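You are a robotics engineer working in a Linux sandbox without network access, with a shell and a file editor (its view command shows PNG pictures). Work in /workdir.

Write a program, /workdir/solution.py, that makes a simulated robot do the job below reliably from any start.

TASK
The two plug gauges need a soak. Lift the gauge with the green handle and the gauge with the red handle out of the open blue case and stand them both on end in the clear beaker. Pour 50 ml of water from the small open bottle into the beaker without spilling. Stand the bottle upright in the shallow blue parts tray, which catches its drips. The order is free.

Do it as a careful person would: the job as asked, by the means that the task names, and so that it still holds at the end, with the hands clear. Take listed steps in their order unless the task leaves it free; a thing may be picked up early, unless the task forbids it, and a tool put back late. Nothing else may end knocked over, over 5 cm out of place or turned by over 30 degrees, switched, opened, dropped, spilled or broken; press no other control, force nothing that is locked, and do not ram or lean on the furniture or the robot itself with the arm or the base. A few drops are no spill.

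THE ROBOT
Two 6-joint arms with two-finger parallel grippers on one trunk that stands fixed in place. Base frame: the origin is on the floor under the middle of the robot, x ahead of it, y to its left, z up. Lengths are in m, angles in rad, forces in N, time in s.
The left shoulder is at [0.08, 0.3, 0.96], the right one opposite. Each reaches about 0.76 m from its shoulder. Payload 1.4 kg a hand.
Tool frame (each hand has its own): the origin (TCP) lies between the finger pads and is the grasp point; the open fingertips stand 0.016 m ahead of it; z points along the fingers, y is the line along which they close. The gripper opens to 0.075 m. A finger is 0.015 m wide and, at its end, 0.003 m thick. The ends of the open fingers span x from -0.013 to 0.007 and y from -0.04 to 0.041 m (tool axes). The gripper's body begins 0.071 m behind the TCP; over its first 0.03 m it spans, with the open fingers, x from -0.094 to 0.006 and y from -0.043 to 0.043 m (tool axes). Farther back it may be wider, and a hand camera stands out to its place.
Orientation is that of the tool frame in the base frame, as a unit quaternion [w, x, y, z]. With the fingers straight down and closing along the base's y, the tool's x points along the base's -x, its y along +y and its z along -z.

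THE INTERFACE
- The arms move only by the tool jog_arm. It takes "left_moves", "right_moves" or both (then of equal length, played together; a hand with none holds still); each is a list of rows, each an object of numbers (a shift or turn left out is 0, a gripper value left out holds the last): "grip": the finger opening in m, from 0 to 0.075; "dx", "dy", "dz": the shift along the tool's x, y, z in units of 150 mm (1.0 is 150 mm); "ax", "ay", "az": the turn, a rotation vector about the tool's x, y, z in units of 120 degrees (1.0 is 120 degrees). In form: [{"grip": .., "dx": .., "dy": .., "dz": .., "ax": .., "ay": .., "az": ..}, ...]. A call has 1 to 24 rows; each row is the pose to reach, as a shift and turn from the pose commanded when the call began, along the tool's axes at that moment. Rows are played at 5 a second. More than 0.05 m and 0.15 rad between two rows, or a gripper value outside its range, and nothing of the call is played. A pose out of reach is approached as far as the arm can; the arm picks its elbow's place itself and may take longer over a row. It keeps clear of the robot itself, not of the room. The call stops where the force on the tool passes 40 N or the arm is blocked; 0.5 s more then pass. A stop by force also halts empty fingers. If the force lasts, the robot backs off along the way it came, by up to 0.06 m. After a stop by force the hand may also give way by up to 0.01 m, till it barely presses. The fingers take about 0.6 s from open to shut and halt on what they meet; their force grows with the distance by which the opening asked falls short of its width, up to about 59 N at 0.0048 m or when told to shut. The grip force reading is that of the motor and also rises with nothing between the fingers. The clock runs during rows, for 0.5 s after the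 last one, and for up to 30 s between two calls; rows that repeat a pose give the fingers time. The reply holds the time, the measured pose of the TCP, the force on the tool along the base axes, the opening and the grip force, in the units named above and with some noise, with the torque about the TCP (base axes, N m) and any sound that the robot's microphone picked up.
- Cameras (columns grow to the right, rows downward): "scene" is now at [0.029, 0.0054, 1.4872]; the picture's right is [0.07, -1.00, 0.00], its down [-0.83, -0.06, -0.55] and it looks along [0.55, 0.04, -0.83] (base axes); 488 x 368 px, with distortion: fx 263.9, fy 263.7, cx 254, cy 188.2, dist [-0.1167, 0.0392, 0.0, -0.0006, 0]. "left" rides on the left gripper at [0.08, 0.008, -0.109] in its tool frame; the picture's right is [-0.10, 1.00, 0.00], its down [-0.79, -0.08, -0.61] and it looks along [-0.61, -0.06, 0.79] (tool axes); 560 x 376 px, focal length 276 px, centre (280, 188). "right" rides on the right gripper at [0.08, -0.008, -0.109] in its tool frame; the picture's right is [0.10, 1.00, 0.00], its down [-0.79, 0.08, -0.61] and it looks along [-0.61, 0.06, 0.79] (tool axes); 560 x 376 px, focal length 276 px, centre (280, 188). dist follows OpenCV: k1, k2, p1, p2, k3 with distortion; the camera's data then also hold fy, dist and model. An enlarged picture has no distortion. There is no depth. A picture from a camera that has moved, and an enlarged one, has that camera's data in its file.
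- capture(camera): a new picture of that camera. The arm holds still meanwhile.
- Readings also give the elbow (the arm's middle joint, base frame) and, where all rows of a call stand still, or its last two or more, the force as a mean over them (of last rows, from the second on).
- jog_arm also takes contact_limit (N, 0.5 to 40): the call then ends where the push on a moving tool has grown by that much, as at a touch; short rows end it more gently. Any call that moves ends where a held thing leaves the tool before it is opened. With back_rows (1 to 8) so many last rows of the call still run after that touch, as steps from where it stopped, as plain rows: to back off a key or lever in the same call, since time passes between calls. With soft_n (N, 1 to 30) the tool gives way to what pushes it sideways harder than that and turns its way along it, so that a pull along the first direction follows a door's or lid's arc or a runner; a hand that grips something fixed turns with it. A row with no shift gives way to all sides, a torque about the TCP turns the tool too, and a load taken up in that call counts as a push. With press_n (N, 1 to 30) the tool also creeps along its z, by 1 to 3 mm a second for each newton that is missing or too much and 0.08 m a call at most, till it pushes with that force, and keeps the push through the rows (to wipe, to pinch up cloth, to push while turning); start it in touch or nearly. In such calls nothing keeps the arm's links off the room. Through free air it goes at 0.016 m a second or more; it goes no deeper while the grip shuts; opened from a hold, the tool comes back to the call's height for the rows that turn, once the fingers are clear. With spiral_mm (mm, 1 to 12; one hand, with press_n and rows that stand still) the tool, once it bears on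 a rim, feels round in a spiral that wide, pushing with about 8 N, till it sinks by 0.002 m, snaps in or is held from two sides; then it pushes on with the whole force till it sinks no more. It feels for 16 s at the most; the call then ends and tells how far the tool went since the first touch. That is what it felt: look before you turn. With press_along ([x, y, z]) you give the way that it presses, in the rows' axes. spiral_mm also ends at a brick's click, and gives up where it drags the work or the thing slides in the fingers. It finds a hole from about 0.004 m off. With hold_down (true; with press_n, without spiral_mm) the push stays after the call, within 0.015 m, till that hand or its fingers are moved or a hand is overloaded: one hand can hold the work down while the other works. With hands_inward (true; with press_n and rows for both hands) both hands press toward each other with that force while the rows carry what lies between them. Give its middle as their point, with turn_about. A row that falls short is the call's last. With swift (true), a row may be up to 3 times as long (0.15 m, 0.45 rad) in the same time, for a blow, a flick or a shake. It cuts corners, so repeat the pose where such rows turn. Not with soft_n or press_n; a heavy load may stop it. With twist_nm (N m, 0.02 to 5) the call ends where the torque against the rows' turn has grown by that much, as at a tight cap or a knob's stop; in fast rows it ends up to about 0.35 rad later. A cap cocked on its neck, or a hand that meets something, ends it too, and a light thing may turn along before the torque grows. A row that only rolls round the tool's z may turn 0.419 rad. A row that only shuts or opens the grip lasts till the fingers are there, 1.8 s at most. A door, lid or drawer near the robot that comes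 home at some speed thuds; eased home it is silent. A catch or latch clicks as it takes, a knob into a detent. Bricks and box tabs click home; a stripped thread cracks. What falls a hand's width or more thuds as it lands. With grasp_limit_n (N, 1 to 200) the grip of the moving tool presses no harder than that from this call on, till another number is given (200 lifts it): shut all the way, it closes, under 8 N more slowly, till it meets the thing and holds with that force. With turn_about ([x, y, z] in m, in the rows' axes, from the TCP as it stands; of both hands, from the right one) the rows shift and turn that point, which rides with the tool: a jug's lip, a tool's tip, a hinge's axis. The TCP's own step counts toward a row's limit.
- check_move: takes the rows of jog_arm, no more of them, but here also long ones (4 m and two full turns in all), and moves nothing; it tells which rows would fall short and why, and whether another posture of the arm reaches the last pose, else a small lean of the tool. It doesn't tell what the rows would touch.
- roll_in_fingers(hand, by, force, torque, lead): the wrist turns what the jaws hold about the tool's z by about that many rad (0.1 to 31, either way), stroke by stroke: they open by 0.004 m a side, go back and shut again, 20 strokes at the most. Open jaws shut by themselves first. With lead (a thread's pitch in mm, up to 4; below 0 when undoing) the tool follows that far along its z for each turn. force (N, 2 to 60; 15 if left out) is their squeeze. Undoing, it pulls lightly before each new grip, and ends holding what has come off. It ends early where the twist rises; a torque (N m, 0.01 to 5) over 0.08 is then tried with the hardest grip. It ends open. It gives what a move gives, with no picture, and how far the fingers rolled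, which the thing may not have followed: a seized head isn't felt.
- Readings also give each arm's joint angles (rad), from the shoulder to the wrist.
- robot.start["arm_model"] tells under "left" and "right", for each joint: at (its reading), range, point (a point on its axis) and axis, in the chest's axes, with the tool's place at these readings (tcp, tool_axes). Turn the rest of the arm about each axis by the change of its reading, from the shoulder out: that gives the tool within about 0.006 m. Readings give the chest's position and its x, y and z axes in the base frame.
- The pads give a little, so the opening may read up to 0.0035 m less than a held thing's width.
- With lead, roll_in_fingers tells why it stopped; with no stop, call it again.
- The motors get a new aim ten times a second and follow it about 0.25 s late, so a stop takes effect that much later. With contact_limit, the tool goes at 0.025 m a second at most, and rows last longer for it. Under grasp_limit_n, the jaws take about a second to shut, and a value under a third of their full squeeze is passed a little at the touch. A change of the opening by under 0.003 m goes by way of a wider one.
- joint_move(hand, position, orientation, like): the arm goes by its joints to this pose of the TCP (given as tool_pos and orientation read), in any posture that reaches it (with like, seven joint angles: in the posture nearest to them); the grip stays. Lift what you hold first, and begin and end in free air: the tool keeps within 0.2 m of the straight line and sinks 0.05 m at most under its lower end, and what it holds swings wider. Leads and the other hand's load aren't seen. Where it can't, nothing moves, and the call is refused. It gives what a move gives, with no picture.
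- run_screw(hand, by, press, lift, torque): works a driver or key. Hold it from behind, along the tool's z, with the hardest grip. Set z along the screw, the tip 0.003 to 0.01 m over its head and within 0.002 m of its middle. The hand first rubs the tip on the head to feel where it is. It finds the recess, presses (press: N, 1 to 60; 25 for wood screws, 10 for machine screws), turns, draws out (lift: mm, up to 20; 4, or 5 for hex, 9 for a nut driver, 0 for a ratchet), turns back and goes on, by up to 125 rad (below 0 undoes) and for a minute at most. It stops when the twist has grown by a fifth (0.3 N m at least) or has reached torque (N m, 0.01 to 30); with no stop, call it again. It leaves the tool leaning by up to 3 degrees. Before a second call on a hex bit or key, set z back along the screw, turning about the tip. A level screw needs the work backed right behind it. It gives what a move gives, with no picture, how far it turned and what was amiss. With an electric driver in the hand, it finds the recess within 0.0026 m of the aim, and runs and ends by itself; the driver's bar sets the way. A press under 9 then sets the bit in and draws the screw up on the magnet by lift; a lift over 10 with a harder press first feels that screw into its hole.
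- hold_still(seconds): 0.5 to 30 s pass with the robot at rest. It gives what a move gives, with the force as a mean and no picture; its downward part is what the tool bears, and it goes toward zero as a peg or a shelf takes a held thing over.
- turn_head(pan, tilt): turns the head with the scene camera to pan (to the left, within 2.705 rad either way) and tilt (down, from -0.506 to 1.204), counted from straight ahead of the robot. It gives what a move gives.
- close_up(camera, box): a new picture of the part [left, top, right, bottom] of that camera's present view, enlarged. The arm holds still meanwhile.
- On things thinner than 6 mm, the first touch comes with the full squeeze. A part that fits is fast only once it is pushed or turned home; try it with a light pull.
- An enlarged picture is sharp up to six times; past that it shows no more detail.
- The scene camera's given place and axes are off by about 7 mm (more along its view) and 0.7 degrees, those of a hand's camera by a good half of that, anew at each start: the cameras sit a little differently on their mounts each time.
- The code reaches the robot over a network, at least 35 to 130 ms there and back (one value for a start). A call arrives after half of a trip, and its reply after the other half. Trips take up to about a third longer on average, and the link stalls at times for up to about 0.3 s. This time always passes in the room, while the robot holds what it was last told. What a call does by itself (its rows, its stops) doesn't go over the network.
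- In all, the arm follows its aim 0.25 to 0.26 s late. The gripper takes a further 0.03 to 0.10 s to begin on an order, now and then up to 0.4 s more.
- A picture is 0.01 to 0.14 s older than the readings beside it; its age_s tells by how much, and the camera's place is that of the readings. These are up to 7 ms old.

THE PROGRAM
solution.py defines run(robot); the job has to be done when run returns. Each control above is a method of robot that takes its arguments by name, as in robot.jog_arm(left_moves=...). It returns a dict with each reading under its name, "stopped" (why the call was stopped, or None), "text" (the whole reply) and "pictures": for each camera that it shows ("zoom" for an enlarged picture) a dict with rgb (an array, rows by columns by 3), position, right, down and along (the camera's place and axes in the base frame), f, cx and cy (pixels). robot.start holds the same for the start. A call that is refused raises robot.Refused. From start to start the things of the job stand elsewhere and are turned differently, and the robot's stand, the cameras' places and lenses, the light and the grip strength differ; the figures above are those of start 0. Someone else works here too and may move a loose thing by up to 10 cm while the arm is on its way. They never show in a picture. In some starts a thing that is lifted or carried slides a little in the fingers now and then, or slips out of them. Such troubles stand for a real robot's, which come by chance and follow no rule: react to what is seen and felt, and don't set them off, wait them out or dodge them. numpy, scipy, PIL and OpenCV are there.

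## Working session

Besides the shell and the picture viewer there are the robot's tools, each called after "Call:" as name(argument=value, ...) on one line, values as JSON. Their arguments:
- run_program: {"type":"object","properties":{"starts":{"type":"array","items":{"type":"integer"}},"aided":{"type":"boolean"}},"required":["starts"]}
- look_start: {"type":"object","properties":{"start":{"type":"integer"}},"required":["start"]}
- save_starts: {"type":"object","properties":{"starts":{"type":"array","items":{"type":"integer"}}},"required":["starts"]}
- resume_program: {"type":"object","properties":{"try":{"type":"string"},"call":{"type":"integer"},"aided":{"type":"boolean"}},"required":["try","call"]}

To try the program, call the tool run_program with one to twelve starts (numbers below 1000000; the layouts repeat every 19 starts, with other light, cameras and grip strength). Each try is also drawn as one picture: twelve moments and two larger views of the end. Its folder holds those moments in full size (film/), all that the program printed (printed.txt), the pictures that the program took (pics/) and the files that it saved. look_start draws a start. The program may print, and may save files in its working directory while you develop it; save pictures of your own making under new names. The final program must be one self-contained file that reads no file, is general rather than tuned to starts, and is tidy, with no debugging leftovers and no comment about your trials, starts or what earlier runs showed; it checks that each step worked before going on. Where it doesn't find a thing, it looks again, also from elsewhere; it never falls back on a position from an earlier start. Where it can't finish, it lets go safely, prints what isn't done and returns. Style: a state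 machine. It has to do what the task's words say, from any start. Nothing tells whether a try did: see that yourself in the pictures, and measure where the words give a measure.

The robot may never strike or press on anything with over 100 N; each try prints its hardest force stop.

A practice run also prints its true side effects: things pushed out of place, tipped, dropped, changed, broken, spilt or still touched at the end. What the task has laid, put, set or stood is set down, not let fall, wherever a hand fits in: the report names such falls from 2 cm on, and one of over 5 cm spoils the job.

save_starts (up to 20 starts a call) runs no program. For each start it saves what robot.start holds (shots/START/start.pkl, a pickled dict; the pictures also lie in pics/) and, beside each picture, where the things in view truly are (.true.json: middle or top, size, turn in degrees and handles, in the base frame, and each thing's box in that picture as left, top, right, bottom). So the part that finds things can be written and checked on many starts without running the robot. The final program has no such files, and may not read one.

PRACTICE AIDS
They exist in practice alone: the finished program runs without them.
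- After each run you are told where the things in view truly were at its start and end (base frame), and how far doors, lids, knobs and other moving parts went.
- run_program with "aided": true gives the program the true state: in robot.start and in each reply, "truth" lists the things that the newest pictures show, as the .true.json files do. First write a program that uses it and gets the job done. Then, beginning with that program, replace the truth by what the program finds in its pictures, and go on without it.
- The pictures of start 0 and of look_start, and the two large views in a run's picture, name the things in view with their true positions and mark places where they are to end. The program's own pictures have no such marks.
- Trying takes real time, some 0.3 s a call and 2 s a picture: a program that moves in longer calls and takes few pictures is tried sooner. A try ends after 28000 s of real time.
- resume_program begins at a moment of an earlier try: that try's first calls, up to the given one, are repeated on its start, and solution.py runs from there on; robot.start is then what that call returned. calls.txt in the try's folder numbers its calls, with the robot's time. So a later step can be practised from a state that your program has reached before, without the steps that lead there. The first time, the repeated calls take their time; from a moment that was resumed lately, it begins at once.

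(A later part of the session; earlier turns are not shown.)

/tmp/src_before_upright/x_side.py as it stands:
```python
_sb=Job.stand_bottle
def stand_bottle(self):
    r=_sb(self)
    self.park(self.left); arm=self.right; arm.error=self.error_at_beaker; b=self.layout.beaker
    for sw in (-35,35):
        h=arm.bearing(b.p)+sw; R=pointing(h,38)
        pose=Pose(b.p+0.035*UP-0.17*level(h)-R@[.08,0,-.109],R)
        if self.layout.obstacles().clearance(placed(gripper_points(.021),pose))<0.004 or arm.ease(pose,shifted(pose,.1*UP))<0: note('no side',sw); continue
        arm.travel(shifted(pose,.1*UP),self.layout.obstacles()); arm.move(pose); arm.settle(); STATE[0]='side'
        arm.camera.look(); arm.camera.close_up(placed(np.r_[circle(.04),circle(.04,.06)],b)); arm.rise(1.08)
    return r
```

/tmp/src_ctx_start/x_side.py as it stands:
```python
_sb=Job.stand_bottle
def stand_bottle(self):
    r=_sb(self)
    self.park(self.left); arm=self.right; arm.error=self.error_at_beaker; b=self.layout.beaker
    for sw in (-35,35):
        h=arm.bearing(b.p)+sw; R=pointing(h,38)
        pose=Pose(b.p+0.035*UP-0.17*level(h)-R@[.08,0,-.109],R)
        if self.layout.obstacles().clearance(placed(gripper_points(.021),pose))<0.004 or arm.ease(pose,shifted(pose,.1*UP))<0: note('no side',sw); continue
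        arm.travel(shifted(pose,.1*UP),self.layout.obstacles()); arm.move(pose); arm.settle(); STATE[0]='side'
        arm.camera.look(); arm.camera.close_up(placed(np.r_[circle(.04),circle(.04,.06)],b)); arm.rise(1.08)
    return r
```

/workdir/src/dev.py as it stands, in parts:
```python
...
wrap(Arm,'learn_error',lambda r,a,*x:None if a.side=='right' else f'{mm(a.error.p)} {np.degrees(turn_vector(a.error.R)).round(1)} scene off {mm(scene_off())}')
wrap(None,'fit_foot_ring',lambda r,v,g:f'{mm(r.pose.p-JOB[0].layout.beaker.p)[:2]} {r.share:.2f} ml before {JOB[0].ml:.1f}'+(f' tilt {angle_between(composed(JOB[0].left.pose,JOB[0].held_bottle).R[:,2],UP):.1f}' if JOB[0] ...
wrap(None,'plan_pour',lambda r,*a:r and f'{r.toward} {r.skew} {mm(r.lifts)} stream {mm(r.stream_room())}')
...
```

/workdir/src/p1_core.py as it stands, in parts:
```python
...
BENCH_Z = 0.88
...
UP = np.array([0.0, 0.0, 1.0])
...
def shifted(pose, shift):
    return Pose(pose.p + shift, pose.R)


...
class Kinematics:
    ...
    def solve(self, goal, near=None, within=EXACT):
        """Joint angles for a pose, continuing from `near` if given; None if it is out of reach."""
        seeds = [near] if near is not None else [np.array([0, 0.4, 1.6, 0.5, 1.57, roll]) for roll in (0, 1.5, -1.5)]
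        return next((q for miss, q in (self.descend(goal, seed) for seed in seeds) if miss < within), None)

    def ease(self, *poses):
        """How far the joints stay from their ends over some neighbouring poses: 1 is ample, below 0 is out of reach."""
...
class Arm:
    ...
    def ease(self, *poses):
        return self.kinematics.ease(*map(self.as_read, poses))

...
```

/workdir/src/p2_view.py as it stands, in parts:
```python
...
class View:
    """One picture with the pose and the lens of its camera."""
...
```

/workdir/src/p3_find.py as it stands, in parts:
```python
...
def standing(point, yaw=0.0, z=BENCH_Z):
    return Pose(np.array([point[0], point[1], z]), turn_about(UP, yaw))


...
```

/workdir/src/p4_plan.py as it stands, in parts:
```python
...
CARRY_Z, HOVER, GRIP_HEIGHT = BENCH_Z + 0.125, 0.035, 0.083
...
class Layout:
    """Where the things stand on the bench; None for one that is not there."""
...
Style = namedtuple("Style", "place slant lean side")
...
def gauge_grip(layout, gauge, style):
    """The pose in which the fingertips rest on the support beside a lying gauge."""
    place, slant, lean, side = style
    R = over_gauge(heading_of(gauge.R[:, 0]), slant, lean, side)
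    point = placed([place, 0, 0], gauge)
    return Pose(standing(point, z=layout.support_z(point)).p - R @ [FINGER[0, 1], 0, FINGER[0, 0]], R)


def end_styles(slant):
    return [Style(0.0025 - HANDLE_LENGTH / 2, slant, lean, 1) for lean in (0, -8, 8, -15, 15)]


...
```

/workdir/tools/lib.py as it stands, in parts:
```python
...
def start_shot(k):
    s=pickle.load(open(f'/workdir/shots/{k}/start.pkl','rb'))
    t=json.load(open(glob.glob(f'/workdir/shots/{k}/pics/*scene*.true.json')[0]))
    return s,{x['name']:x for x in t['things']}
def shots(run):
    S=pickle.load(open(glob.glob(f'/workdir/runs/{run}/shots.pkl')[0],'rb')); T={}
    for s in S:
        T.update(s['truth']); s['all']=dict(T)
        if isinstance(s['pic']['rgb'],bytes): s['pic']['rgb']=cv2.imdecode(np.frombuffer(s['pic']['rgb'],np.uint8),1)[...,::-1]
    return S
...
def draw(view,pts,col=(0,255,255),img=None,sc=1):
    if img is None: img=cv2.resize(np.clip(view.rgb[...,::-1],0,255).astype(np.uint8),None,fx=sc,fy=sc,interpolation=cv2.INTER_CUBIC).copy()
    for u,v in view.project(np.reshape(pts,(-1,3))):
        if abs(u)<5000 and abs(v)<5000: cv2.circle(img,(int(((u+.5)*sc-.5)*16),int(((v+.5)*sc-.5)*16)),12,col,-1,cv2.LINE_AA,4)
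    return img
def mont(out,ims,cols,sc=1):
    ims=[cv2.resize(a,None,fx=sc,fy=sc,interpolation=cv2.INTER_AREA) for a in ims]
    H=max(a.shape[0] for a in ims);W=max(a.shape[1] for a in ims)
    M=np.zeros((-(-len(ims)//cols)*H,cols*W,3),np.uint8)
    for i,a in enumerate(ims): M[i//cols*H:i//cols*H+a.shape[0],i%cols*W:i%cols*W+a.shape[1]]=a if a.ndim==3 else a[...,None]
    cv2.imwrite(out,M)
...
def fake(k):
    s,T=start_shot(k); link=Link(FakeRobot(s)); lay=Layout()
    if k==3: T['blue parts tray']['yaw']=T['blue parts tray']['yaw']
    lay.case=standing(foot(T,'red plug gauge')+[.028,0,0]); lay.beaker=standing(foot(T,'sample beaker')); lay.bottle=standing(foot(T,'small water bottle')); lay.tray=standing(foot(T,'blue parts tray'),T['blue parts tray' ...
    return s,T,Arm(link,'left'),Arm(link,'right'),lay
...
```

```bash
cd /workdir; cat > /tmp/a2.py <<'E'
exec(open('/workdir/tools/lib.py').read())
S=shots('026_start30')
for i in range(88,127):
    s=S[i]; t=s['truth']
    print(i,s['tag'],s['cam'],s['zoom'],round(s['read']['t'],1),*[f"{n[:6]} {t[n]['centre']} {t[n]['yaw']} {t[n]['tilt']}" for n in ('sample beaker','red plug gauge','green plug gauge') if n in t])
mont('/workdir/view/a.png',[S[i]['pic']['rgb'][...,::-1] for i in (90,91,95,118,119,121,122,126)],4,0.8)
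E
python3 /tmp/a2.py
```

```text
88 aim_gauge left True 243.0 sample [0.531, -0.01, 0.927] -76.0 0 red pl [0.54, -0.002, 1.046] 100.0 90 green  [0.541, -0.15, 0.89] -180.0 30
89 stand_gauge scene False 248.2 sample [0.531, -0.01, 0.927] -76.0 0 red pl [0.541, -0.002, 0.993] 100.0 90 green  [0.541, -0.15, 0.89] -180.0 30
90 stand_gauge scene True 248.2 sample [0.531, -0.01, 0.927] -76.0 0 red pl [0.541, -0.002, 0.993] 100.0 90 green  [0.541, -0.15, 0.89] -180.0 30
91 stand_gauge left True 248.2 sample [0.531, -0.01, 0.927] -76.0 0 red pl [0.541, -0.002, 0.993] 100.0 90 green  [0.541, -0.15, 0.89] -180.0 30
92 survey scene False 270.1 sample [0.53, -0.01, 0.927] -76.0 0 red pl [0.531, -0.012, 0.917] 69.0 132 green  [0.541, -0.15, 0.89] -180.0 30
93 survey scene True 270.1 sample [0.53, -0.01, 0.927] -76.0 0 red pl [0.531, -0.012, 0.917] 69.0 132 green  [0.541, -0.15, 0.89] -180.0 30
94 survey scene True 270.1 sample [0.53, -0.01, 0.927] -76.0 0 red pl [0.531, -0.012, 0.917] 69.0 132 green  [0.541, -0.15, 0.89] -180.0 30
95 survey scene True 270.1 sample [0.53, -0.01, 0.927] -76.0 0 red pl [0.531, -0.012, 0.917] 69.0 132 green  [0.541, -0.15, 0.89] -180.0 30
96 seek_gauge scene False 270.1 sample [0.53, -0.01, 0.927] -76.0 0 red pl [0.531, -0.012, 0.917] 69.0 132 green  [0.541, -0.15, 0.89] -180.0 30
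97 seek_gauge scene True 270.1 sample [0.53, -0.01, 0.927] -76.0 0 red pl [0.531, -0.012, 0.917] 69.0 132 green  [0.541, -0.15, 0.89] -180.0 30
98 grip_gauge scene False 284.7 sample [0.53, -0.01, 0.927] -76.0 0 red pl [0.531, -0.012, 0.917] 69.0 132 green  [0.541, -0.15, 0.89] -180.0 30
99 grip_gauge right False 287.0 sample [0.53, -0.01, 0.927] -76.0 0 red pl [0.531, -0.012, 0.917] 69.0 132 green  [0.541, -0.15, 0.89] -180.0 30
100 grip_gauge right False 295.6 sample [0.53, -0.01, 0.927] -76.0 0 red pl [0.531, -0.012, 0.917] 69.0 132 green  [0.543, -0.15, 0.919] -180.0 29
101 lay_gauge right False 304.8 sample [0.53, -0.01, 0.927] -76.0 0 red pl [0.531, -0.012, 0.917] 69.0 132 green  [0.448, -0.315, 1.014] -9.0 16
102 lay_gauge scene False 304.8 sample [0.53, -0.01, 0.927] -76.0 0 red pl [0.531, -0.012, 0.917] 69.0 132 green  [0.448, -0.315, 1.014] -9.0 16
103 grip_gauge right False 325.7 sample [0.53, -0.01, 0.927] -76.0 0 red pl [0.531, -0.012, 0.917] 69.0 132 green  [0.445, -0.318, 0.886] -9.0 30
104 grip_gauge right False 340.0 sample [0.53, -0.01, 0.927] -76.0 0 red pl [0.531, -0.012, 0.917] 69.0 132 green  [0.446, -0.32, 0.921] -10.0 31
105 post_watch scene False 346.1 sample [0.53, -0.01, 0.927] -76.0 0 red pl [0.531, -0.012, 0.917] 69.0 132 green  [0.446, -0.32, 0.921] -10.0 31
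106 post_watch left False 346.1 sample [0.53, -0.01, 0.927] -76.0 0 green  [0.446, -0.32, 0.921] -10.0 31
107 post_watch left True 346.1 sample [0.53, -0.01, 0.927] -76.0 0 green  [0.446, -0.32, 0.921] -10.0 31
108 post_watch left True 346.1 sample [0.53, -0.01, 0.927] -76.0 0 green  [0.446, -0.32, 0.921] -10.0 31
109 post_watch left False 346.1 sample [0.53, -0.01, 0.927] -76.0 0 green  [0.446, -0.32, 0.921] -10.0 31
110 post_watch scene True 346.1 sample [0.53, -0.01, 0.927] -76.0 0 green  [0.446, -0.32, 0.921] -10.0 31
111 post_watch left True 346.1 sample [0.53, -0.01, 0.927] -76.0 0 green  [0.446, -0.32, 0.921] -10.0 31
112 aim_gauge right False 356.1 sample [0.53, -0.01, 0.927] -76.0 0 green  [0.53, -0.016, 1.043] 88.0 91
113 aim_gauge scene False 356.1 sample [0.53, -0.01, 0.927] -76.0 0 green  [0.53, -0.016, 1.043] 88.0 91
114 aim_gauge scene True 356.1 sample [0.53, -0.01, 0.927] -76.0 0 green  [0.53, -0.016, 1.043] 88.0 91
115 aim_gauge left True 356.1 sample [0.53, -0.01, 0.927] -76.0 0 green  [0.53, -0.016, 1.043] 88.0 91
116 aim_gauge right False 361.4 sample [0.53, -0.01, 0.927] -76.0 0 green  [0.536, -0.016, 1.037] 88.0 84
117 aim_gauge scene False 361.4 sample [0.53, -0.01, 0.927] -76.0 0 green  [0.536, -0.016, 1.037] 88.0 84
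118 aim_gauge scene True 361.4 sample [0.53, -0.01, 0.927] -76.0 0 green  [0.536, -0.016, 1.037] 88.0 84
119 aim_gauge left True 361.4 sample [0.53, -0.01, 0.927] -76.0 0 green  [0.536, -0.016, 1.037] 88.0 84
120 stand_gauge scene False 367.7 sample [0.53, -0.01, 0.927] -76.0 0 green  [0.539, -0.019, 0.992] 88.0 87
121 stand_gauge scene True 367.7 sample [0.53, -0.01, 0.927] -76.0 0 green  [0.539, -0.019, 0.991] 88.0 87
122 stand_gauge left True 367.7 sample [0.53, -0.01, 0.927] -76.0 0 green  [0.539, -0.019, 0.991] 88.0 87
123 survey scene False 390.0 sample [0.533, -0.02, 0.927] -72.0 0 green  [0.548, -0.03, 0.921] 111.0 72
124 survey scene True 390.0 sample [0.533, -0.02, 0.927] -72.0 0 green  [0.548, -0.03, 0.921] 111.0 72
125 survey scene True 390.0 sample [0.533, -0.02, 0.927] -72.0 0 green  [0.548, -0.03, 0.921] 111.0 72
126 survey scene True 390.0 sample [0.533, -0.02, 0.927] -72.0 0 green  [0.548, -0.03, 0.921] 111.0 72
```

View /workdir/view/a.png

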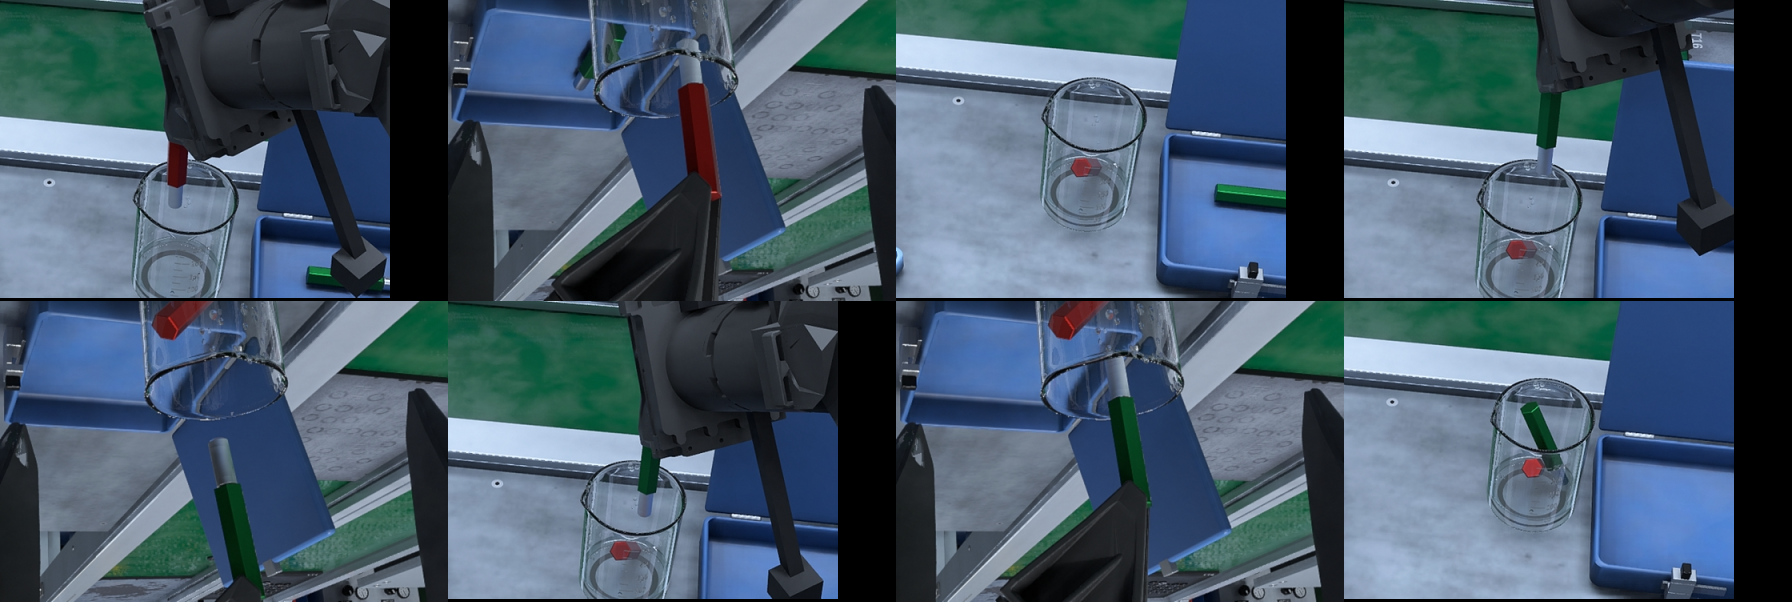

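```bash
cd /workdir; for r in 026_start7 026_start24 026_start25; do echo "## $r"; grep "fit_foot_ring\|inspect_beaker\|== pour\|== right_b" runs/$r/log.txt | cut -c1-100 | sed 's/fit_foot_ring//' | head -42; done; cat src/x_side.py; cat /tmp/v10.py
```

```text
## 026_start7
[8 19s]  [-0.2  1. ] 0.88 ml before 0.0
[8 19s] inspect_beaker ml 0.0 case [ 0.535 -0.148] tray [0.452 0.227] bottle [0.629 0.276] beaker [0
[19 54s] == pour pour
[20 54s]  [-0.2  1.1] 0.89 ml before 0.0 tilt 72.9
[22 59s]  [-0.2  1.1] 0.89 ml before 0.0 tilt 74.6
[24 63s]  [-0.2  1.1] 0.89 ml before 0.1 tilt 76.8
[26 68s]  [-0.2  1.1] 0.89 ml before 0.1 tilt 78.5
[28 72s]  [-0.2  1.1] 0.89 ml before 0.1 tilt 80.6
[30 77s]  [-0.2  1.1] 0.89 ml before 0.0 tilt 82.8
[32 82s]  [-0.2  1.1] 0.90 ml before 0.1 tilt 84.8
[34 87s]  [0.1 0.9] 0.80 ml before 0.0 tilt 86.7
[35 89s]  [0.4 1.1] 0.72 ml before 3.8 tilt 86.7
[36 90s]  [0.5 1.1] 0.75 ml before 5.4 tilt 86.7
[38 95s]  [1.4 0.8] 0.80 ml before 7.0 tilt 88.5
[39 98s]  [1.9 1.1] 0.89 ml before 19.2 tilt 88.6
[40 99s]  [1.9 1.1] 0.88 ml before 22.8 tilt 88.6
[42 104s]  [1.4 1.5] 0.59 ml before 26.4 tilt 90.7
[43 106s]  [3.2 1.3] 0.76 ml before 19.9 tilt 90.7
[44 108s]  [3.2 1.3] 0.78 ml before 31.0 tilt 90.6
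[45 109s]  [3.2 1.3] 0.78 ml before 42.1 tilt 90.6
[46 110s]  [3.2 1.3] 0.79 ml before 42.3 tilt 90.6
[47 112s]  [3.2 1.3] 0.79 ml before 42.6 tilt 90.6
[49 116s]  [3.4 1.3] 0.93 ml before 42.7 tilt 91.4
[50 119s]  [3.6 1.3] 0.93 ml before 45.3 tilt 91.4
[51 120s]  [3.6 1.3] 0.79 ml before 46.3 tilt 91.4
[52 122s]  [3.6 1.3] 0.78 ml before 47.3 tilt 91.4
[53 123s]  [3.6 1.3] 0.79 ml before 47.7 tilt 91.4
[54 124s]  [3.6 1.3] 0.78 ml before 48.2 tilt 91.4
[54 124s] == right_bottle pour
[57 140s]  [3.5 1.1] 0.81 ml before 48.2 tilt 1.1
[57 140s] inspect_beaker ml 46.1 case [ 0.535 -0.148] tray [0.452 0.227] bottle None beaker [0.528 0
[66 167s] inspect_beaker ml 46.1 case [ 0.535 -0.148] tray [0.452 0.227] bottle [0.455 0.234] beaker
[77 208s] inspect_beaker ml 46.1 case [ 0.535 -0.148] tray [0.452 0.227] bottle [0.455 0.234] beaker
[91 238s] inspect_beaker ml 46.1 case [ 0.532 -0.148] tray [0.452 0.227] bottle [0.455 0.234] beaker
[105 266s] inspect_beaker ml 46.1 case [ 0.532 -0.148] tray [0.453 0.227] bottle [0.455 0.234] beake
[118 294s] inspect_beaker ml 46.1 case [ 0.535 -0.148] tray [0.452 0.227] bottle [0.455 0.234] beake
[131 323s] inspect_beaker ml 46.1 case [ 0.535 -0.148] tray [0.452 0.227] bottle [0.455 0.234] beake
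[145 352s] inspect_beaker ml 46.1 case [ 0.534 -0.147] tray [0.452 0.227] bottle [0.455 0.234] beake
[166 454s] inspect_beaker ml 46.1 case [ 0.536 -0.147] tray [0.452 0.227] bottle [0.455 0.234] beake
[187 554s] inspect_beaker ml 46.1 case [ 0.54  -0.145] tray [0.452 0.227] bottle [0.455 0.234] beake
[195 587s] inspect_beaker ml 46.1 case [ 0.54  -0.145] tray [0.452 0.227] bottle [0.455 0.234] beake
[226 701s] inspect_beaker ml 46.1 case [ 0.54  -0.145] tray [0.452 0.227] bottle [0.455 0.234] beake
## 026_start24
[8 18s]  [-1.3 -1.1] 1.00 ml before 0.0
[8 18s] inspect_beaker ml 0.0 case [ 0.512 -0.107] tray [0.414 0.23 ] bottle [0.539 0.397] beaker [0
[19 56s] == pour pour
[20 56s]  [-1.3 -1.1] 0.99 ml before 0.0 tilt 72.5
[22 60s]  [-1.3 -1.1] 1.00 ml before 0.0 tilt 74.6
[24 65s]  [-1.3 -1.1] 0.97 ml before 0.0 tilt 76.7
[26 69s]  [-1.3 -1.1] 0.99 ml before 0.0 tilt 78.2
[28 74s]  [-1.3 -1.1] 0.97 ml before 0.0 tilt 80.4
[30 78s]  [-1.3 -1.1] 0.97 ml before 0.1 tilt 82.2
[32 83s]  [-1.3 -1.1] 0.97 ml before 0.2 tilt 84.3
[34 87s]  [-0.6 -0.8] 0.89 ml before 0.1 tilt 86.2
[35 90s]  [-0.6 -1. ] 0.99 ml before 12.7 tilt 86.2
[36 91s]  [-0.5 -1. ] 0.97 ml before 12.5 tilt 86.2
[38 95s]  [ 0.4 -1. ] 0.71 ml before 12.7 tilt 88.3
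[39 98s]  [ 0.5 -0.6] 1.00 ml before 28.2 tilt 88.3
[40 99s]  [ 0.6 -0.7] 0.99 ml before 29.8 tilt 88.3
[41 100s]  [ 0.7 -0.6] 0.96 ml before 31.4 tilt 88.3
[42 102s]  [ 0.7 -0.7] 0.90 ml before 31.4 tilt 88.3
[43 103s]  [ 0.6 -0.6] 0.97 ml before 32.4 tilt 88.3
[45 107s]  [ 1.4 -0.5] 0.93 ml before 33.1 tilt 90.2
[46 110s]  [ 1.5 -0.5] 0.89 ml before 45.3 tilt 90.2
[47 111s]  [ 1.5 -0.4] 0.93 ml before 46.1 tilt 90.2
[48 112s]  [ 1.6 -0.4] 0.91 ml before 46.9 tilt 90.2
[49 114s]  [ 1.5 -0.4] 0.91 ml before 47.1 tilt 90.3
[50 115s]  [ 1.5 -0.4] 0.90 ml before 47.6 tilt 90.3
[50 115s] == right_bottle pour
[53 130s]  [ 1.6 -0.2] 0.94 ml before 48.1 tilt 0.8
[53 130s] inspect_beaker ml 47.5 case [ 0.511 -0.107] tray [0.413 0.23 ] bottle None beaker [0.432 0
[62 158s] inspect_beaker ml 47.5 case [ 0.515 -0.107] tray [0.415 0.23 ] bottle [0.422 0.231] beaker
[96 285s] inspect_beaker ml 47.5 case [ 0.515 -0.107] tray [0.415 0.23 ] bottle [0.422 0.231] beaker
[129 418s] inspect_beaker ml 47.5 case [ 0.515 -0.107] tray [0.415 0.23 ] bottle [0.422 0.231] beake
## 026_start25
[8 17s]  [-1.1 -0.1] 1.00 ml before 0.0
[8 17s] inspect_beaker ml 0.0 case [ 0.524 -0.152] tray [0.427 0.175] bottle [0.569 0.22 ] beaker [ 
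[17 50s]  [-1.1 -0.1] 1.00 ml before 0.0
[17 50s] inspect_beaker ml 0.0 case [ 0.525 -0.152] tray [0.427 0.175] bottle [0.569 0.224] beaker [
[27 84s] == pour pour
[28 84s]  [-1.1 -0.1] 1.00 ml before 0.0 tilt 72.3
[30 89s]  [-1.1 -0.1] 1.00 ml before 0.0 tilt 74.5
[32 93s]  [-1.1 -0.1] 1.00 ml before 0.0 tilt 76.1
[34 98s]  [-1.1 -0.1] 1.00 ml before 0.0 tilt 78.4
[36 102s]  [-1.1 -0.1] 1.00 ml before -0.0 tilt 80.2
[38 107s]  [-1.1 -0.1] 1.00 ml before 0.0 tilt 82.2
[40 111s]  [-1.1 -0.1] 1.00 ml before 0.0 tilt 84.1
[42 115s]  [-1.1 -0.1] 1.00 ml before 0.0 tilt 86.1
[44 120s]  [-0.7 -0.1] 0.97 ml before -0.0 tilt 87.9
[45 122s]  [-0.7 -0.1] 0.97 ml before 6.9 tilt 87.9
[46 123s]  [-0.5 -0.1] 0.99 ml before 6.9 tilt 88.0
[48 128s]  [ 0.3 -0.1] 0.94 ml before 6.9 tilt 90.2
[49 130s]  [ 0.4 -0.1] 0.97 ml before 21.0 tilt 90.2
[50 131s]  [ 0.5 -0.1] 0.97 ml before 22.4 tilt 90.2
[52 136s]  [ 1.8 -0.5] 0.74 ml before 23.8 tilt 92.3
[53 138s]  [ 1.7 -0.1] 0.94 ml before 44.2 tilt 92.3
[54 139s]  [ 1.8 -0.1] 0.91 ml before 43.4 tilt 92.3
[55 140s]  [ 1.7 -0.1] 0.94 ml before 43.6 tilt 92.3
[56 142s]  [ 1.8 -0.2] 0.94 ml before 43.5 tilt 92.3
[57 143s]  [ 1.8 -0.2] 0.93 ml before 43.5 tilt 92.3
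[59 147s]  [ 1.9 -0.1] 0.93 ml before 43.7 tilt 92.8
[60 149s]  [ 1.9 -0.2] 0.93 ml before 45.7 tilt 92.6
[61 151s]  [ 1.9 -0.2] 0.93 ml before 45.8 tilt 92.6
[62 152s]  [ 1.9 -0.2] 0.93 ml before 45.9 tilt 92.6
[63 153s]  [ 1.9 -0.2] 0.93 ml before 45.9 tilt 92.6
[64 154s]  [ 1.9 -0.2] 0.93 ml before 45.9 tilt 92.6
[66 159s]  [ 1.9 -0.2] 0.93 ml before 45.9 tilt 93.0
[67 161s]  [ 1.9 -0.1] 0.93 ml before 46.0 tilt 93.0
[68 162s]  [ 1.9 -0.2] 0.93 ml before 46.0 tilt 93.0
[69 164s]  [ 1.9 -0.2] 0.93 ml before 46.0 tilt 93.0
[70 165s]  [ 1.9 -0.2] 0.93 ml before 46.0 tilt 93.0
[71 166s]  [ 1.9 -0.2] 0.93 ml before 45.9 tilt 93.0
[73 171s]  [ 2.2 -0.1] 0.93 ml before 45.9 tilt 93.8
[74 173s]  [ 2.2 -0.1] 0.94 ml before 50.4 tilt 93.8
[75 174s]  [ 2.4 -0.1] 0.93 ml before 50.7 tilt 93.8
[75 174s] == right_bottle pour
[78 189s]  [ 2.4 -0.2] 0.94 ml before 51.0 tilt 0.4
_fin=Job.finish
def finish(self):
    r=_fin(self)
    b=self.layout.beaker; want=heading_of(b.R[:,0])-90; opts=[]
    for arm in (self.left,self.right):
        for h in range(-90,91,10):
            R=pointing(h,38); pose=Pose(b.p+0.045*UP-0.215*level(h)-R@HAND_CAMERA,R)
            if least_room(self.layout.obstacles(),gripper_points(.075),pose,shifted(pose,.05*UP))>0.012 and arm.ease(pose,shifted(pose,.12*UP))>0.1:
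                opts.append((angle_between(level(h),level(want)),arm.side,arm,pose))
    if not opts: note('no side'); return r
    off,_,arm,pose=min(opts,key=lambda o:o[:2]); note('side',arm.side,off); STATE[0]='side'
    arm.error=NO_ERROR; arm.travel(shifted(pose,.12*UP),self.layout.obstacles(),grip=.075); arm.move(pose); arm.settle()
    arm.camera.look(); arm.camera.close_up(placed(np.r_[circle(.04,-.01),circle(.04,.08)],b)); arm.rise(1.08); self.park(arm)
    return r
Job.finish=finish
exec(open('/workdir/tools/lib.py').read())
ims=[]
for run in sys.argv[1:]:
    S=shots(run)
    side=[s for s in S if s['tag']=='side' and s['zoom']]
    pour=[i for i,s in enumerate(S) if s['tag']=='pour']
    after=next(s for s in S[pour[-1]:] if s['tag']=='survey' and s['zoom'])
    mid=[S[i] for i in pour if S[i]['cam']=='left']
    row=[mid[-2]['pic']['rgb'],after['pic']['rgb'],side[0]['pic']['rgb'][::-1,::-1] if side else np.zeros((10,10,3),np.uint8)]
    row=[np.ascontiguousarray(a[...,::-1]) for a in row]
    cv2.putText(row[1],f'{run} {S[-1]["ml"]:.1f}',(5,20),0,.6,(0,0,255),2); ims+=row
mont('/workdir/view/a.png',ims,3,1)
```

```bash
cd /workdir; cat > /tmp/a3.py <<'E'
exec(open('/workdir/tools/lib.py').read())
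st,T,L,A,lay=fake(7)
for slant in (22,34):
  for heading in (60,80,100,120):
    print('slant',slant,'heading',heading)
    for x in (0.44,0.48,0.52,0.55):
        row=[]
        for y in (-0.27,-0.3,-0.33,-0.36,-0.39,-0.42):
            g=standing((x,y),heading,BENCH_Z+0.007); grip=gauge_grip(Layout(),g,end_styles(slant)[0])
            row.append(f'{A.ease(shifted(grip,HOVER*UP),grip):5.2f}')
        print('  ',x,*row)
for k in range(19):
    s,T=start_shot(k); print(k,T['blue gauge case']['centre'][:2],T['blue gauge case']['yaw'],T['sample beaker']['centre'][:2], T['red plug gauge']['centre'][:2])
E
python3 /tmp/a3.py; ls shots
```

```text
slant 22 heading 60
   0.44  1.00  1.00  1.00  1.00  1.00  1.00
   0.48  1.00  1.00  1.00  1.00  1.00  1.00
   0.52  0.99  1.00  1.00  1.00  1.00  1.00
   0.55  0.84  1.00  1.00  1.00  1.00  0.59
slant 22 heading 80
   0.44  1.00  1.00  1.00  1.00  1.00  0.48
   0.48  1.00  1.00  1.00  1.00  0.27 -1.00
   0.52  1.00  1.00  0.54 -1.00 -1.00 -1.00
   0.55  0.66 -1.00 -1.00 -1.00 -1.00 -1.00
slant 22 heading 100
   0.44  1.00  0.67  0.09 -1.00 -1.00 -1.00
   0.48 -1.00 -1.00 -1.00 -1.00 -1.00 -1.00
   0.52 -1.00 -1.00 -1.00 -1.00 -1.00 -1.00
   0.55 -1.00 -1.00 -1.00 -1.00 -1.00 -1.00
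slant 22 heading 120
   0.44 -1.00 -1.00 -1.00 -1.00 -1.00 -1.00
   0.48 -1.00 -1.00 -1.00 -1.00 -1.00 -1.00
   0.52 -1.00 -1.00 -1.00 -1.00 -1.00 -1.00
   0.55 -1.00 -1.00 -1.00 -1.00 -1.00 -1.00
slant 34 heading 60
   0.44  1.00  1.00  1.00  1.00  1.00  1.00
   0.48  1.00  1.00  1.00  1.00  1.00  1.00
   0.52  1.00  1.00  1.00  1.00  1.00  1.00
   0.55  1.00  1.00  1.00  1.00  1.00  0.95
slant 34 heading 80
   0.44  1.00  1.00  1.00  1.00  0.25 -1.00
   0.48  1.00  1.00  1.00  0.35 -1.00 -1.00
   0.52  1.00  1.00  0.12 -1.00 -1.00 -1.00
   0.55  0.93 -1.00 -1.00 -1.00 -1.00 -1.00
slant 34 heading 100
   0.44  0.10 -1.00 -1.00 -1.00 -1.00 -1.00
   0.48 -1.00 -1.00 -1.00 -1.00 -1.00 -1.00
   0.52 -1.00 -1.00 -1.00 -1.00 -1.00 -1.00
   0.55 -1.00 -1.00 -1.00 -1.00 -1.00 -1.00
slant 34 heading 120
   0.44 -1.00 -1.00 -1.00 -1.00 -1.00 -1.00
   0.48 -1.00 -1.00 -1.00 -1.00 -1.00 -1.00
   0.52 -1.00 -1.00 -1.00 -1.00 -1.00 -1.00
   0.55 -1.00 -1.00 -1.00 -1.00 -1.00 -1.00
0 [0.519, -0.15] -180.0 [0.528, -0.005] [0.491, -0.15]
1 [0.519, -0.15] -180.0 [0.46, 0.067] [0.491, -0.15]
2 [0.519, -0.15] -180.0 [0.474, 0.017] [0.491, -0.15]
0
1
10
11
12
13
14
15
16
17
18
2
3
4
5
6
7
8
9Traceback (most recent call last):
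  File "/tmp/a3.py", line 13, in <module>
    s,T=start_shot(k); print(k,T['blue gauge case']['centre'][:2],T['blue gauge case']['yaw'],T['sample beaker']['centre'][:2], T['red plug gauge']['centre'][:2])
                               ~^^^^^^^^^^^^^^^^^^^
KeyError: 'blue gauge case'
```

```bash
cd /workdir; cat > /tmp/a4.py <<'E'
exec(open('/workdir/tools/lib.py').read())
ims=[]
for run in ('026_start7','026_start13','026_start24','026_start25','026_start27','026_start30'):
    S=shots(run); s=[x for x in S if x['tag']=='seek_gauge' and not x['zoom']][0]; v=View(s['pic'])
    pts=[(x,y,BENCH_Z) for x in np.arange(0.36,0.61,0.04) for y in np.arange(-0.48,-0.2,0.04)]
    im=draw(v,pts,sc=2); im=draw(v,[(0.52,-0.32,BENCH_Z)],(0,0,255),im,2); ims.append(im[200:560,400:976])
mont('/workdir/view/a.png',ims,3,1)
E
python3 /tmp/a4.py
```

```text
(no output)
```

View /workdir/view/a.png

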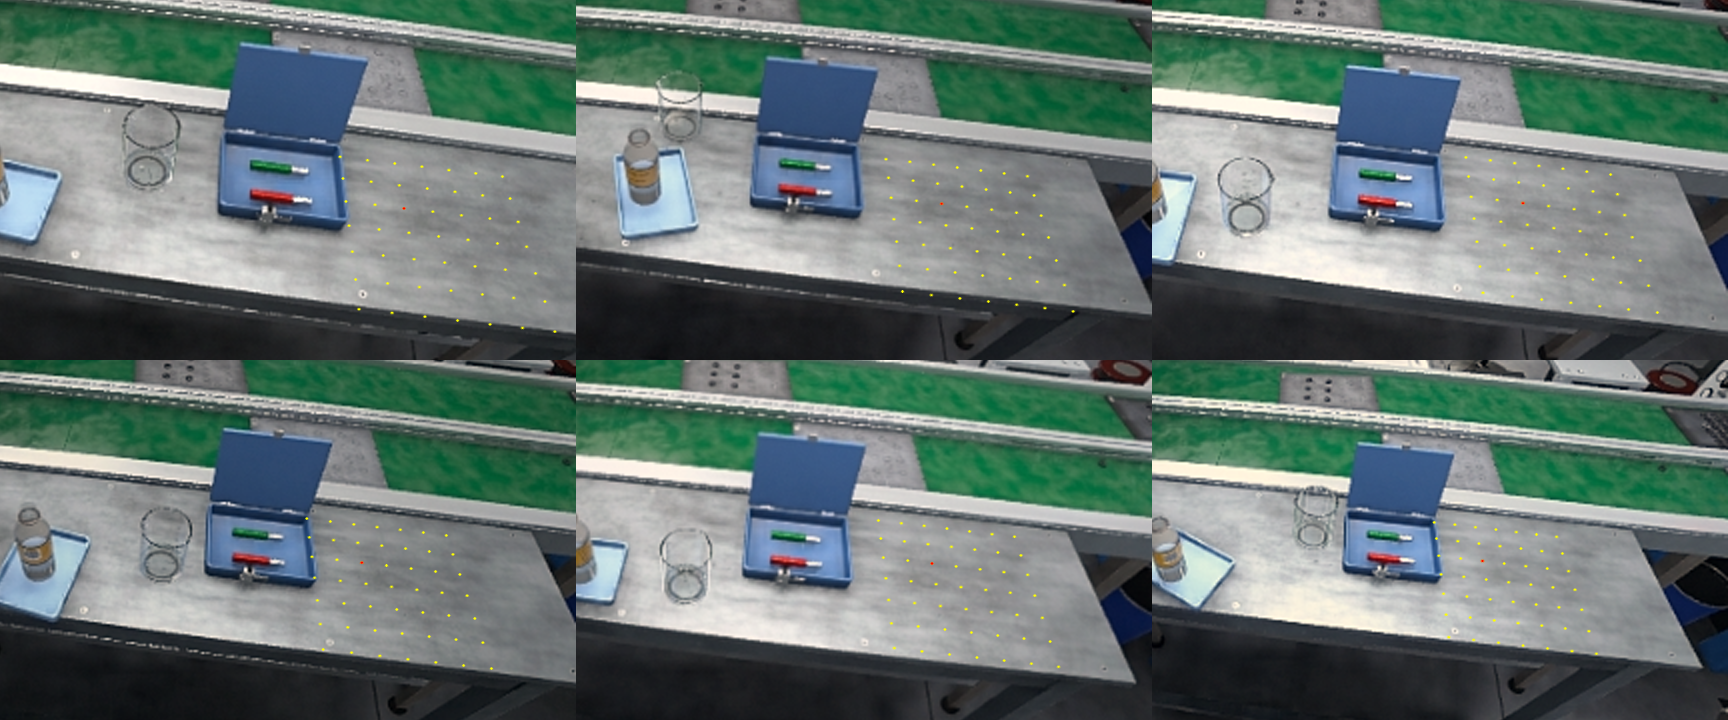

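```bash
cd /workdir; cat > /tmp/a3.py <<'E'
exec(open('/workdir/tools/lib.py').read())
st,T,L,A,lay=fake(7)
print(A.kinematics.low,A.kinematics.high)
for slant in (22,34):
  for heading in (20,35,50,65):
    print('slant',slant,'heading',heading)
    for x in (0.48,0.52):
        row=[]
        for y in (-0.27,-0.3,-0.33,-0.36,-0.42):
            g=standing((x,y),heading,BENCH_Z+0.007); grip=gauge_grip(Layout(),g,end_styles(slant)[0])
            row.append(f'{A.ease(shifted(grip,HOVER*UP),grip):5.2f}')
        q=A.kinematics.solve(gauge_grip(Layout(),standing((x,-0.32),heading,BENCH_Z+0.007),end_styles(slant)[0]))
        print('  ',x,*row,q if q is None else q.round(2))
for heading in (35,50,65):
  for x in (0.48,0.5,0.52,0.54):
    g=standing((x,-0.32),heading,BENCH_Z+0.007)
    print(heading,x,[f'{A.ease(shifted(gr,0.055*UP),gr):5.2f}' for gr in [gauge_grip(Layout(),g,Style(0.02,sl,0,sd)) for sd in (-1,1) for sl in (-12,0,12)]])
E
python3 /tmp/a3.py
```

```text
[-2.5831 -1.5359  0.0349 -1.5359  0.0349 -2.0595] [3.0194 2.0595 3.0543 1.5359 3.1067 2.0595]
slant 22 heading 20
   0.48 -1.00 -1.00 -1.00 -1.00 -1.00 None
   0.52 -1.00 -1.00 -1.00 -1.00 -1.00 None
slant 22 heading 35
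   0.48 -1.00 -1.00 -1.00 -1.00  0.08 None
   0.52 -1.00 -1.00 -1.00 -1.00 -1.00 None
slant 22 heading 50
   0.48 -1.00  0.02  0.86  1.00  1.00 [-0.34  0.37  1.85  0.79  1.21  1.95]
   0.52 -1.00 -1.00  0.47  1.00  1.00 [-0.31  0.5   1.66  0.83  1.22  1.99]
slant 22 heading 65
   0.48  1.00  1.00  1.00  1.00  1.00 [-0.36  0.51  1.63  0.97  1.19  1.65]
   0.52  1.00  1.00  1.00  1.00  0.73 [-0.33  0.65  1.41  1.04  1.19  1.69]
slant 34 heading 20
   0.48 -1.00 -1.00 -1.00 -1.00 -1.00 None
   0.52 -1.00 -1.00 -1.00 -1.00 -1.00 None
slant 34 heading 35
   0.48 -1.00 -1.00 -1.00 -1.00  0.51 None
   0.52 -1.00 -1.00 -1.00 -1.00 -1.00 None
slant 34 heading 50
   0.48 -1.00  0.48  1.00  1.00  1.00 [-0.42  0.37  1.96  0.63  1.    1.9 ]
   0.52 -1.00  0.04  0.89  1.00  1.00 [-0.38  0.49  1.79  0.66  1.01  1.95]
slant 34 heading 65
   0.48  1.00  1.00  1.00  1.00  1.00 [-0.44  0.55  1.68  0.91  0.98  1.57]
   0.52  1.00  1.00  1.00  1.00  0.68 [-0.4   0.68  1.47  0.97  0.98  1.62]
35 0.48 ['-1.00', '-1.00', ' 1.00', '-1.00', '-1.00', '-1.00']
35 0.5 ['-1.00', '-1.00', ' 1.00', '-1.00', '-1.00', '-1.00']
35 0.52 ['-1.00', '-1.00', ' 0.67', '-1.00', '-1.00', '-1.00']
35 0.54 ['-1.00', '-1.00', '-1.00', '-1.00', '-1.00', '-1.00']
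50 0.48 ['-1.00', '-1.00', ' 1.00', '-1.00', '-1.00', '-1.00']
50 0.5 ['-1.00', '-1.00', ' 1.00', '-1.00', '-1.00', '-1.00']
50 0.52 ['-1.00', '-1.00', ' 0.38', '-1.00', '-1.00', '-1.00']
50 0.54 ['-1.00', '-1.00', '-1.00', '-1.00', '-1.00', '-1.00']
65 0.48 ['-1.00', ' 0.12', ' 1.00', '-1.00', ' 0.96', ' 1.00']
65 0.5 ['-1.00', '-1.00', ' 1.00', '-1.00', ' 0.65', ' 1.00']
65 0.52 ['-1.00', '-1.00', ' 0.03', '-1.00', '-1.00', ' 1.00']
65 0.54 ['-1.00', '-1.00', '-1.00', '-1.00', '-1.00', ' 0.86']
```

```bash
cd /workdir; cat > /tmp/a3.py <<'E'
exec(open('/workdir/tools/lib.py').read())
st,T,L,A,lay=fake(7)
for heading in (65,75):
  for x in (0.46,0.48,0.5,0.52):
    g=standing((x,-0.31),heading,BENCH_Z+0.007)
    print(heading,x,' | '.join(' '.join(f'{A.ease(shifted(gr,0.055*UP),gr):5.2f}' for gr in [gauge_grip(Layout(),g,Style(0.02,sl,lean,sd)) for lean in (0,8,16)]) for sd in (-1,1) for sl in (-12,0,12)), f'end {A.ease(*[shifted(gauge_grip(Layout(),g,end_styles(34)[0]),h*UP) for h in (0.055,0)]):.2f}')
E
python3 /tmp/a3.py; grep -h "plan_pick" runs/02[3-6]_*/log.txt | awk '{print $4,$5,$6,$7}' | sort | uniq -c
```

```text
65 0.46 -1.00 -1.00 -1.00 |  0.81 -1.00 -1.00 |  1.00  0.07 -1.00 | -1.00 -1.00 -1.00 |  0.76 -1.00 -1.00 |  1.00  1.00 -1.00 end 1.00
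65 0.48 -1.00 -1.00 -1.00 |  0.08 -1.00 -1.00 |  1.00 -1.00 -1.00 | -1.00 -1.00 -1.00 |  0.72 -1.00 -1.00 |  1.00  0.58 -1.00 end 1.00
65 0.5 -1.00 -1.00 -1.00 | -1.00 -1.00 -1.00 |  1.00 -1.00 -1.00 | -1.00 -1.00 -1.00 |  0.68 -1.00 -1.00 |  1.00 -1.00 -1.00 end 1.00
65 0.52 -1.00 -1.00 -1.00 | -1.00 -1.00 -1.00 |  0.08 -1.00 -1.00 | -1.00 -1.00 -1.00 | -1.00 -1.00 -1.00 |  1.00 -1.00 -1.00 end 1.00
75 0.46  0.00 -1.00 -1.00 |  1.00 -1.00 -1.00 |  1.00 -1.00 -1.00 |  0.56 -1.00 -1.00 |  1.00 -1.00 -1.00 |  1.00  0.35 -1.00 end 1.00
75 0.48 -1.00 -1.00 -1.00 |  0.46 -1.00 -1.00 |  1.00 -1.00 -1.00 |  0.01 -1.00 -1.00 |  1.00 -1.00 -1.00 |  1.00 -1.00 -1.00 end 1.00
75 0.5 -1.00 -1.00 -1.00 | -1.00 -1.00 -1.00 |  0.76 -1.00 -1.00 | -1.00 -1.00 -1.00 |  0.56 -1.00 -1.00 |  1.00 -1.00 -1.00 end 1.00
75 0.52 -1.00 -1.00 -1.00 | -1.00 -1.00 -1.00 | -1.00 -1.00 -1.00 | -1.00 -1.00 -1.00 | -1.00 -1.00 -1.00 |  0.89 -1.00 -1.00 end 1.00
      1 (-0.0245, 22, 0, 1)
      1 (-0.0245, 26, 0, 1)
      5 (-0.0245, 34, -8, 1)
      9 (-0.0245, 34, 0, 1)
      1 (0.005, -12, 8, -1)
      3 (0.005, 0, 0, 1)
      1 (0.005, 0, 16, -1)
      3 (0.02, -12, 0, -1)
      2 (0.02, -12, 0, 1)
      1 (0.02, -12, 8, -1)
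      3 (0.02, 0, 0, -1)
      4 (0.02, 0, 8, -1)
```

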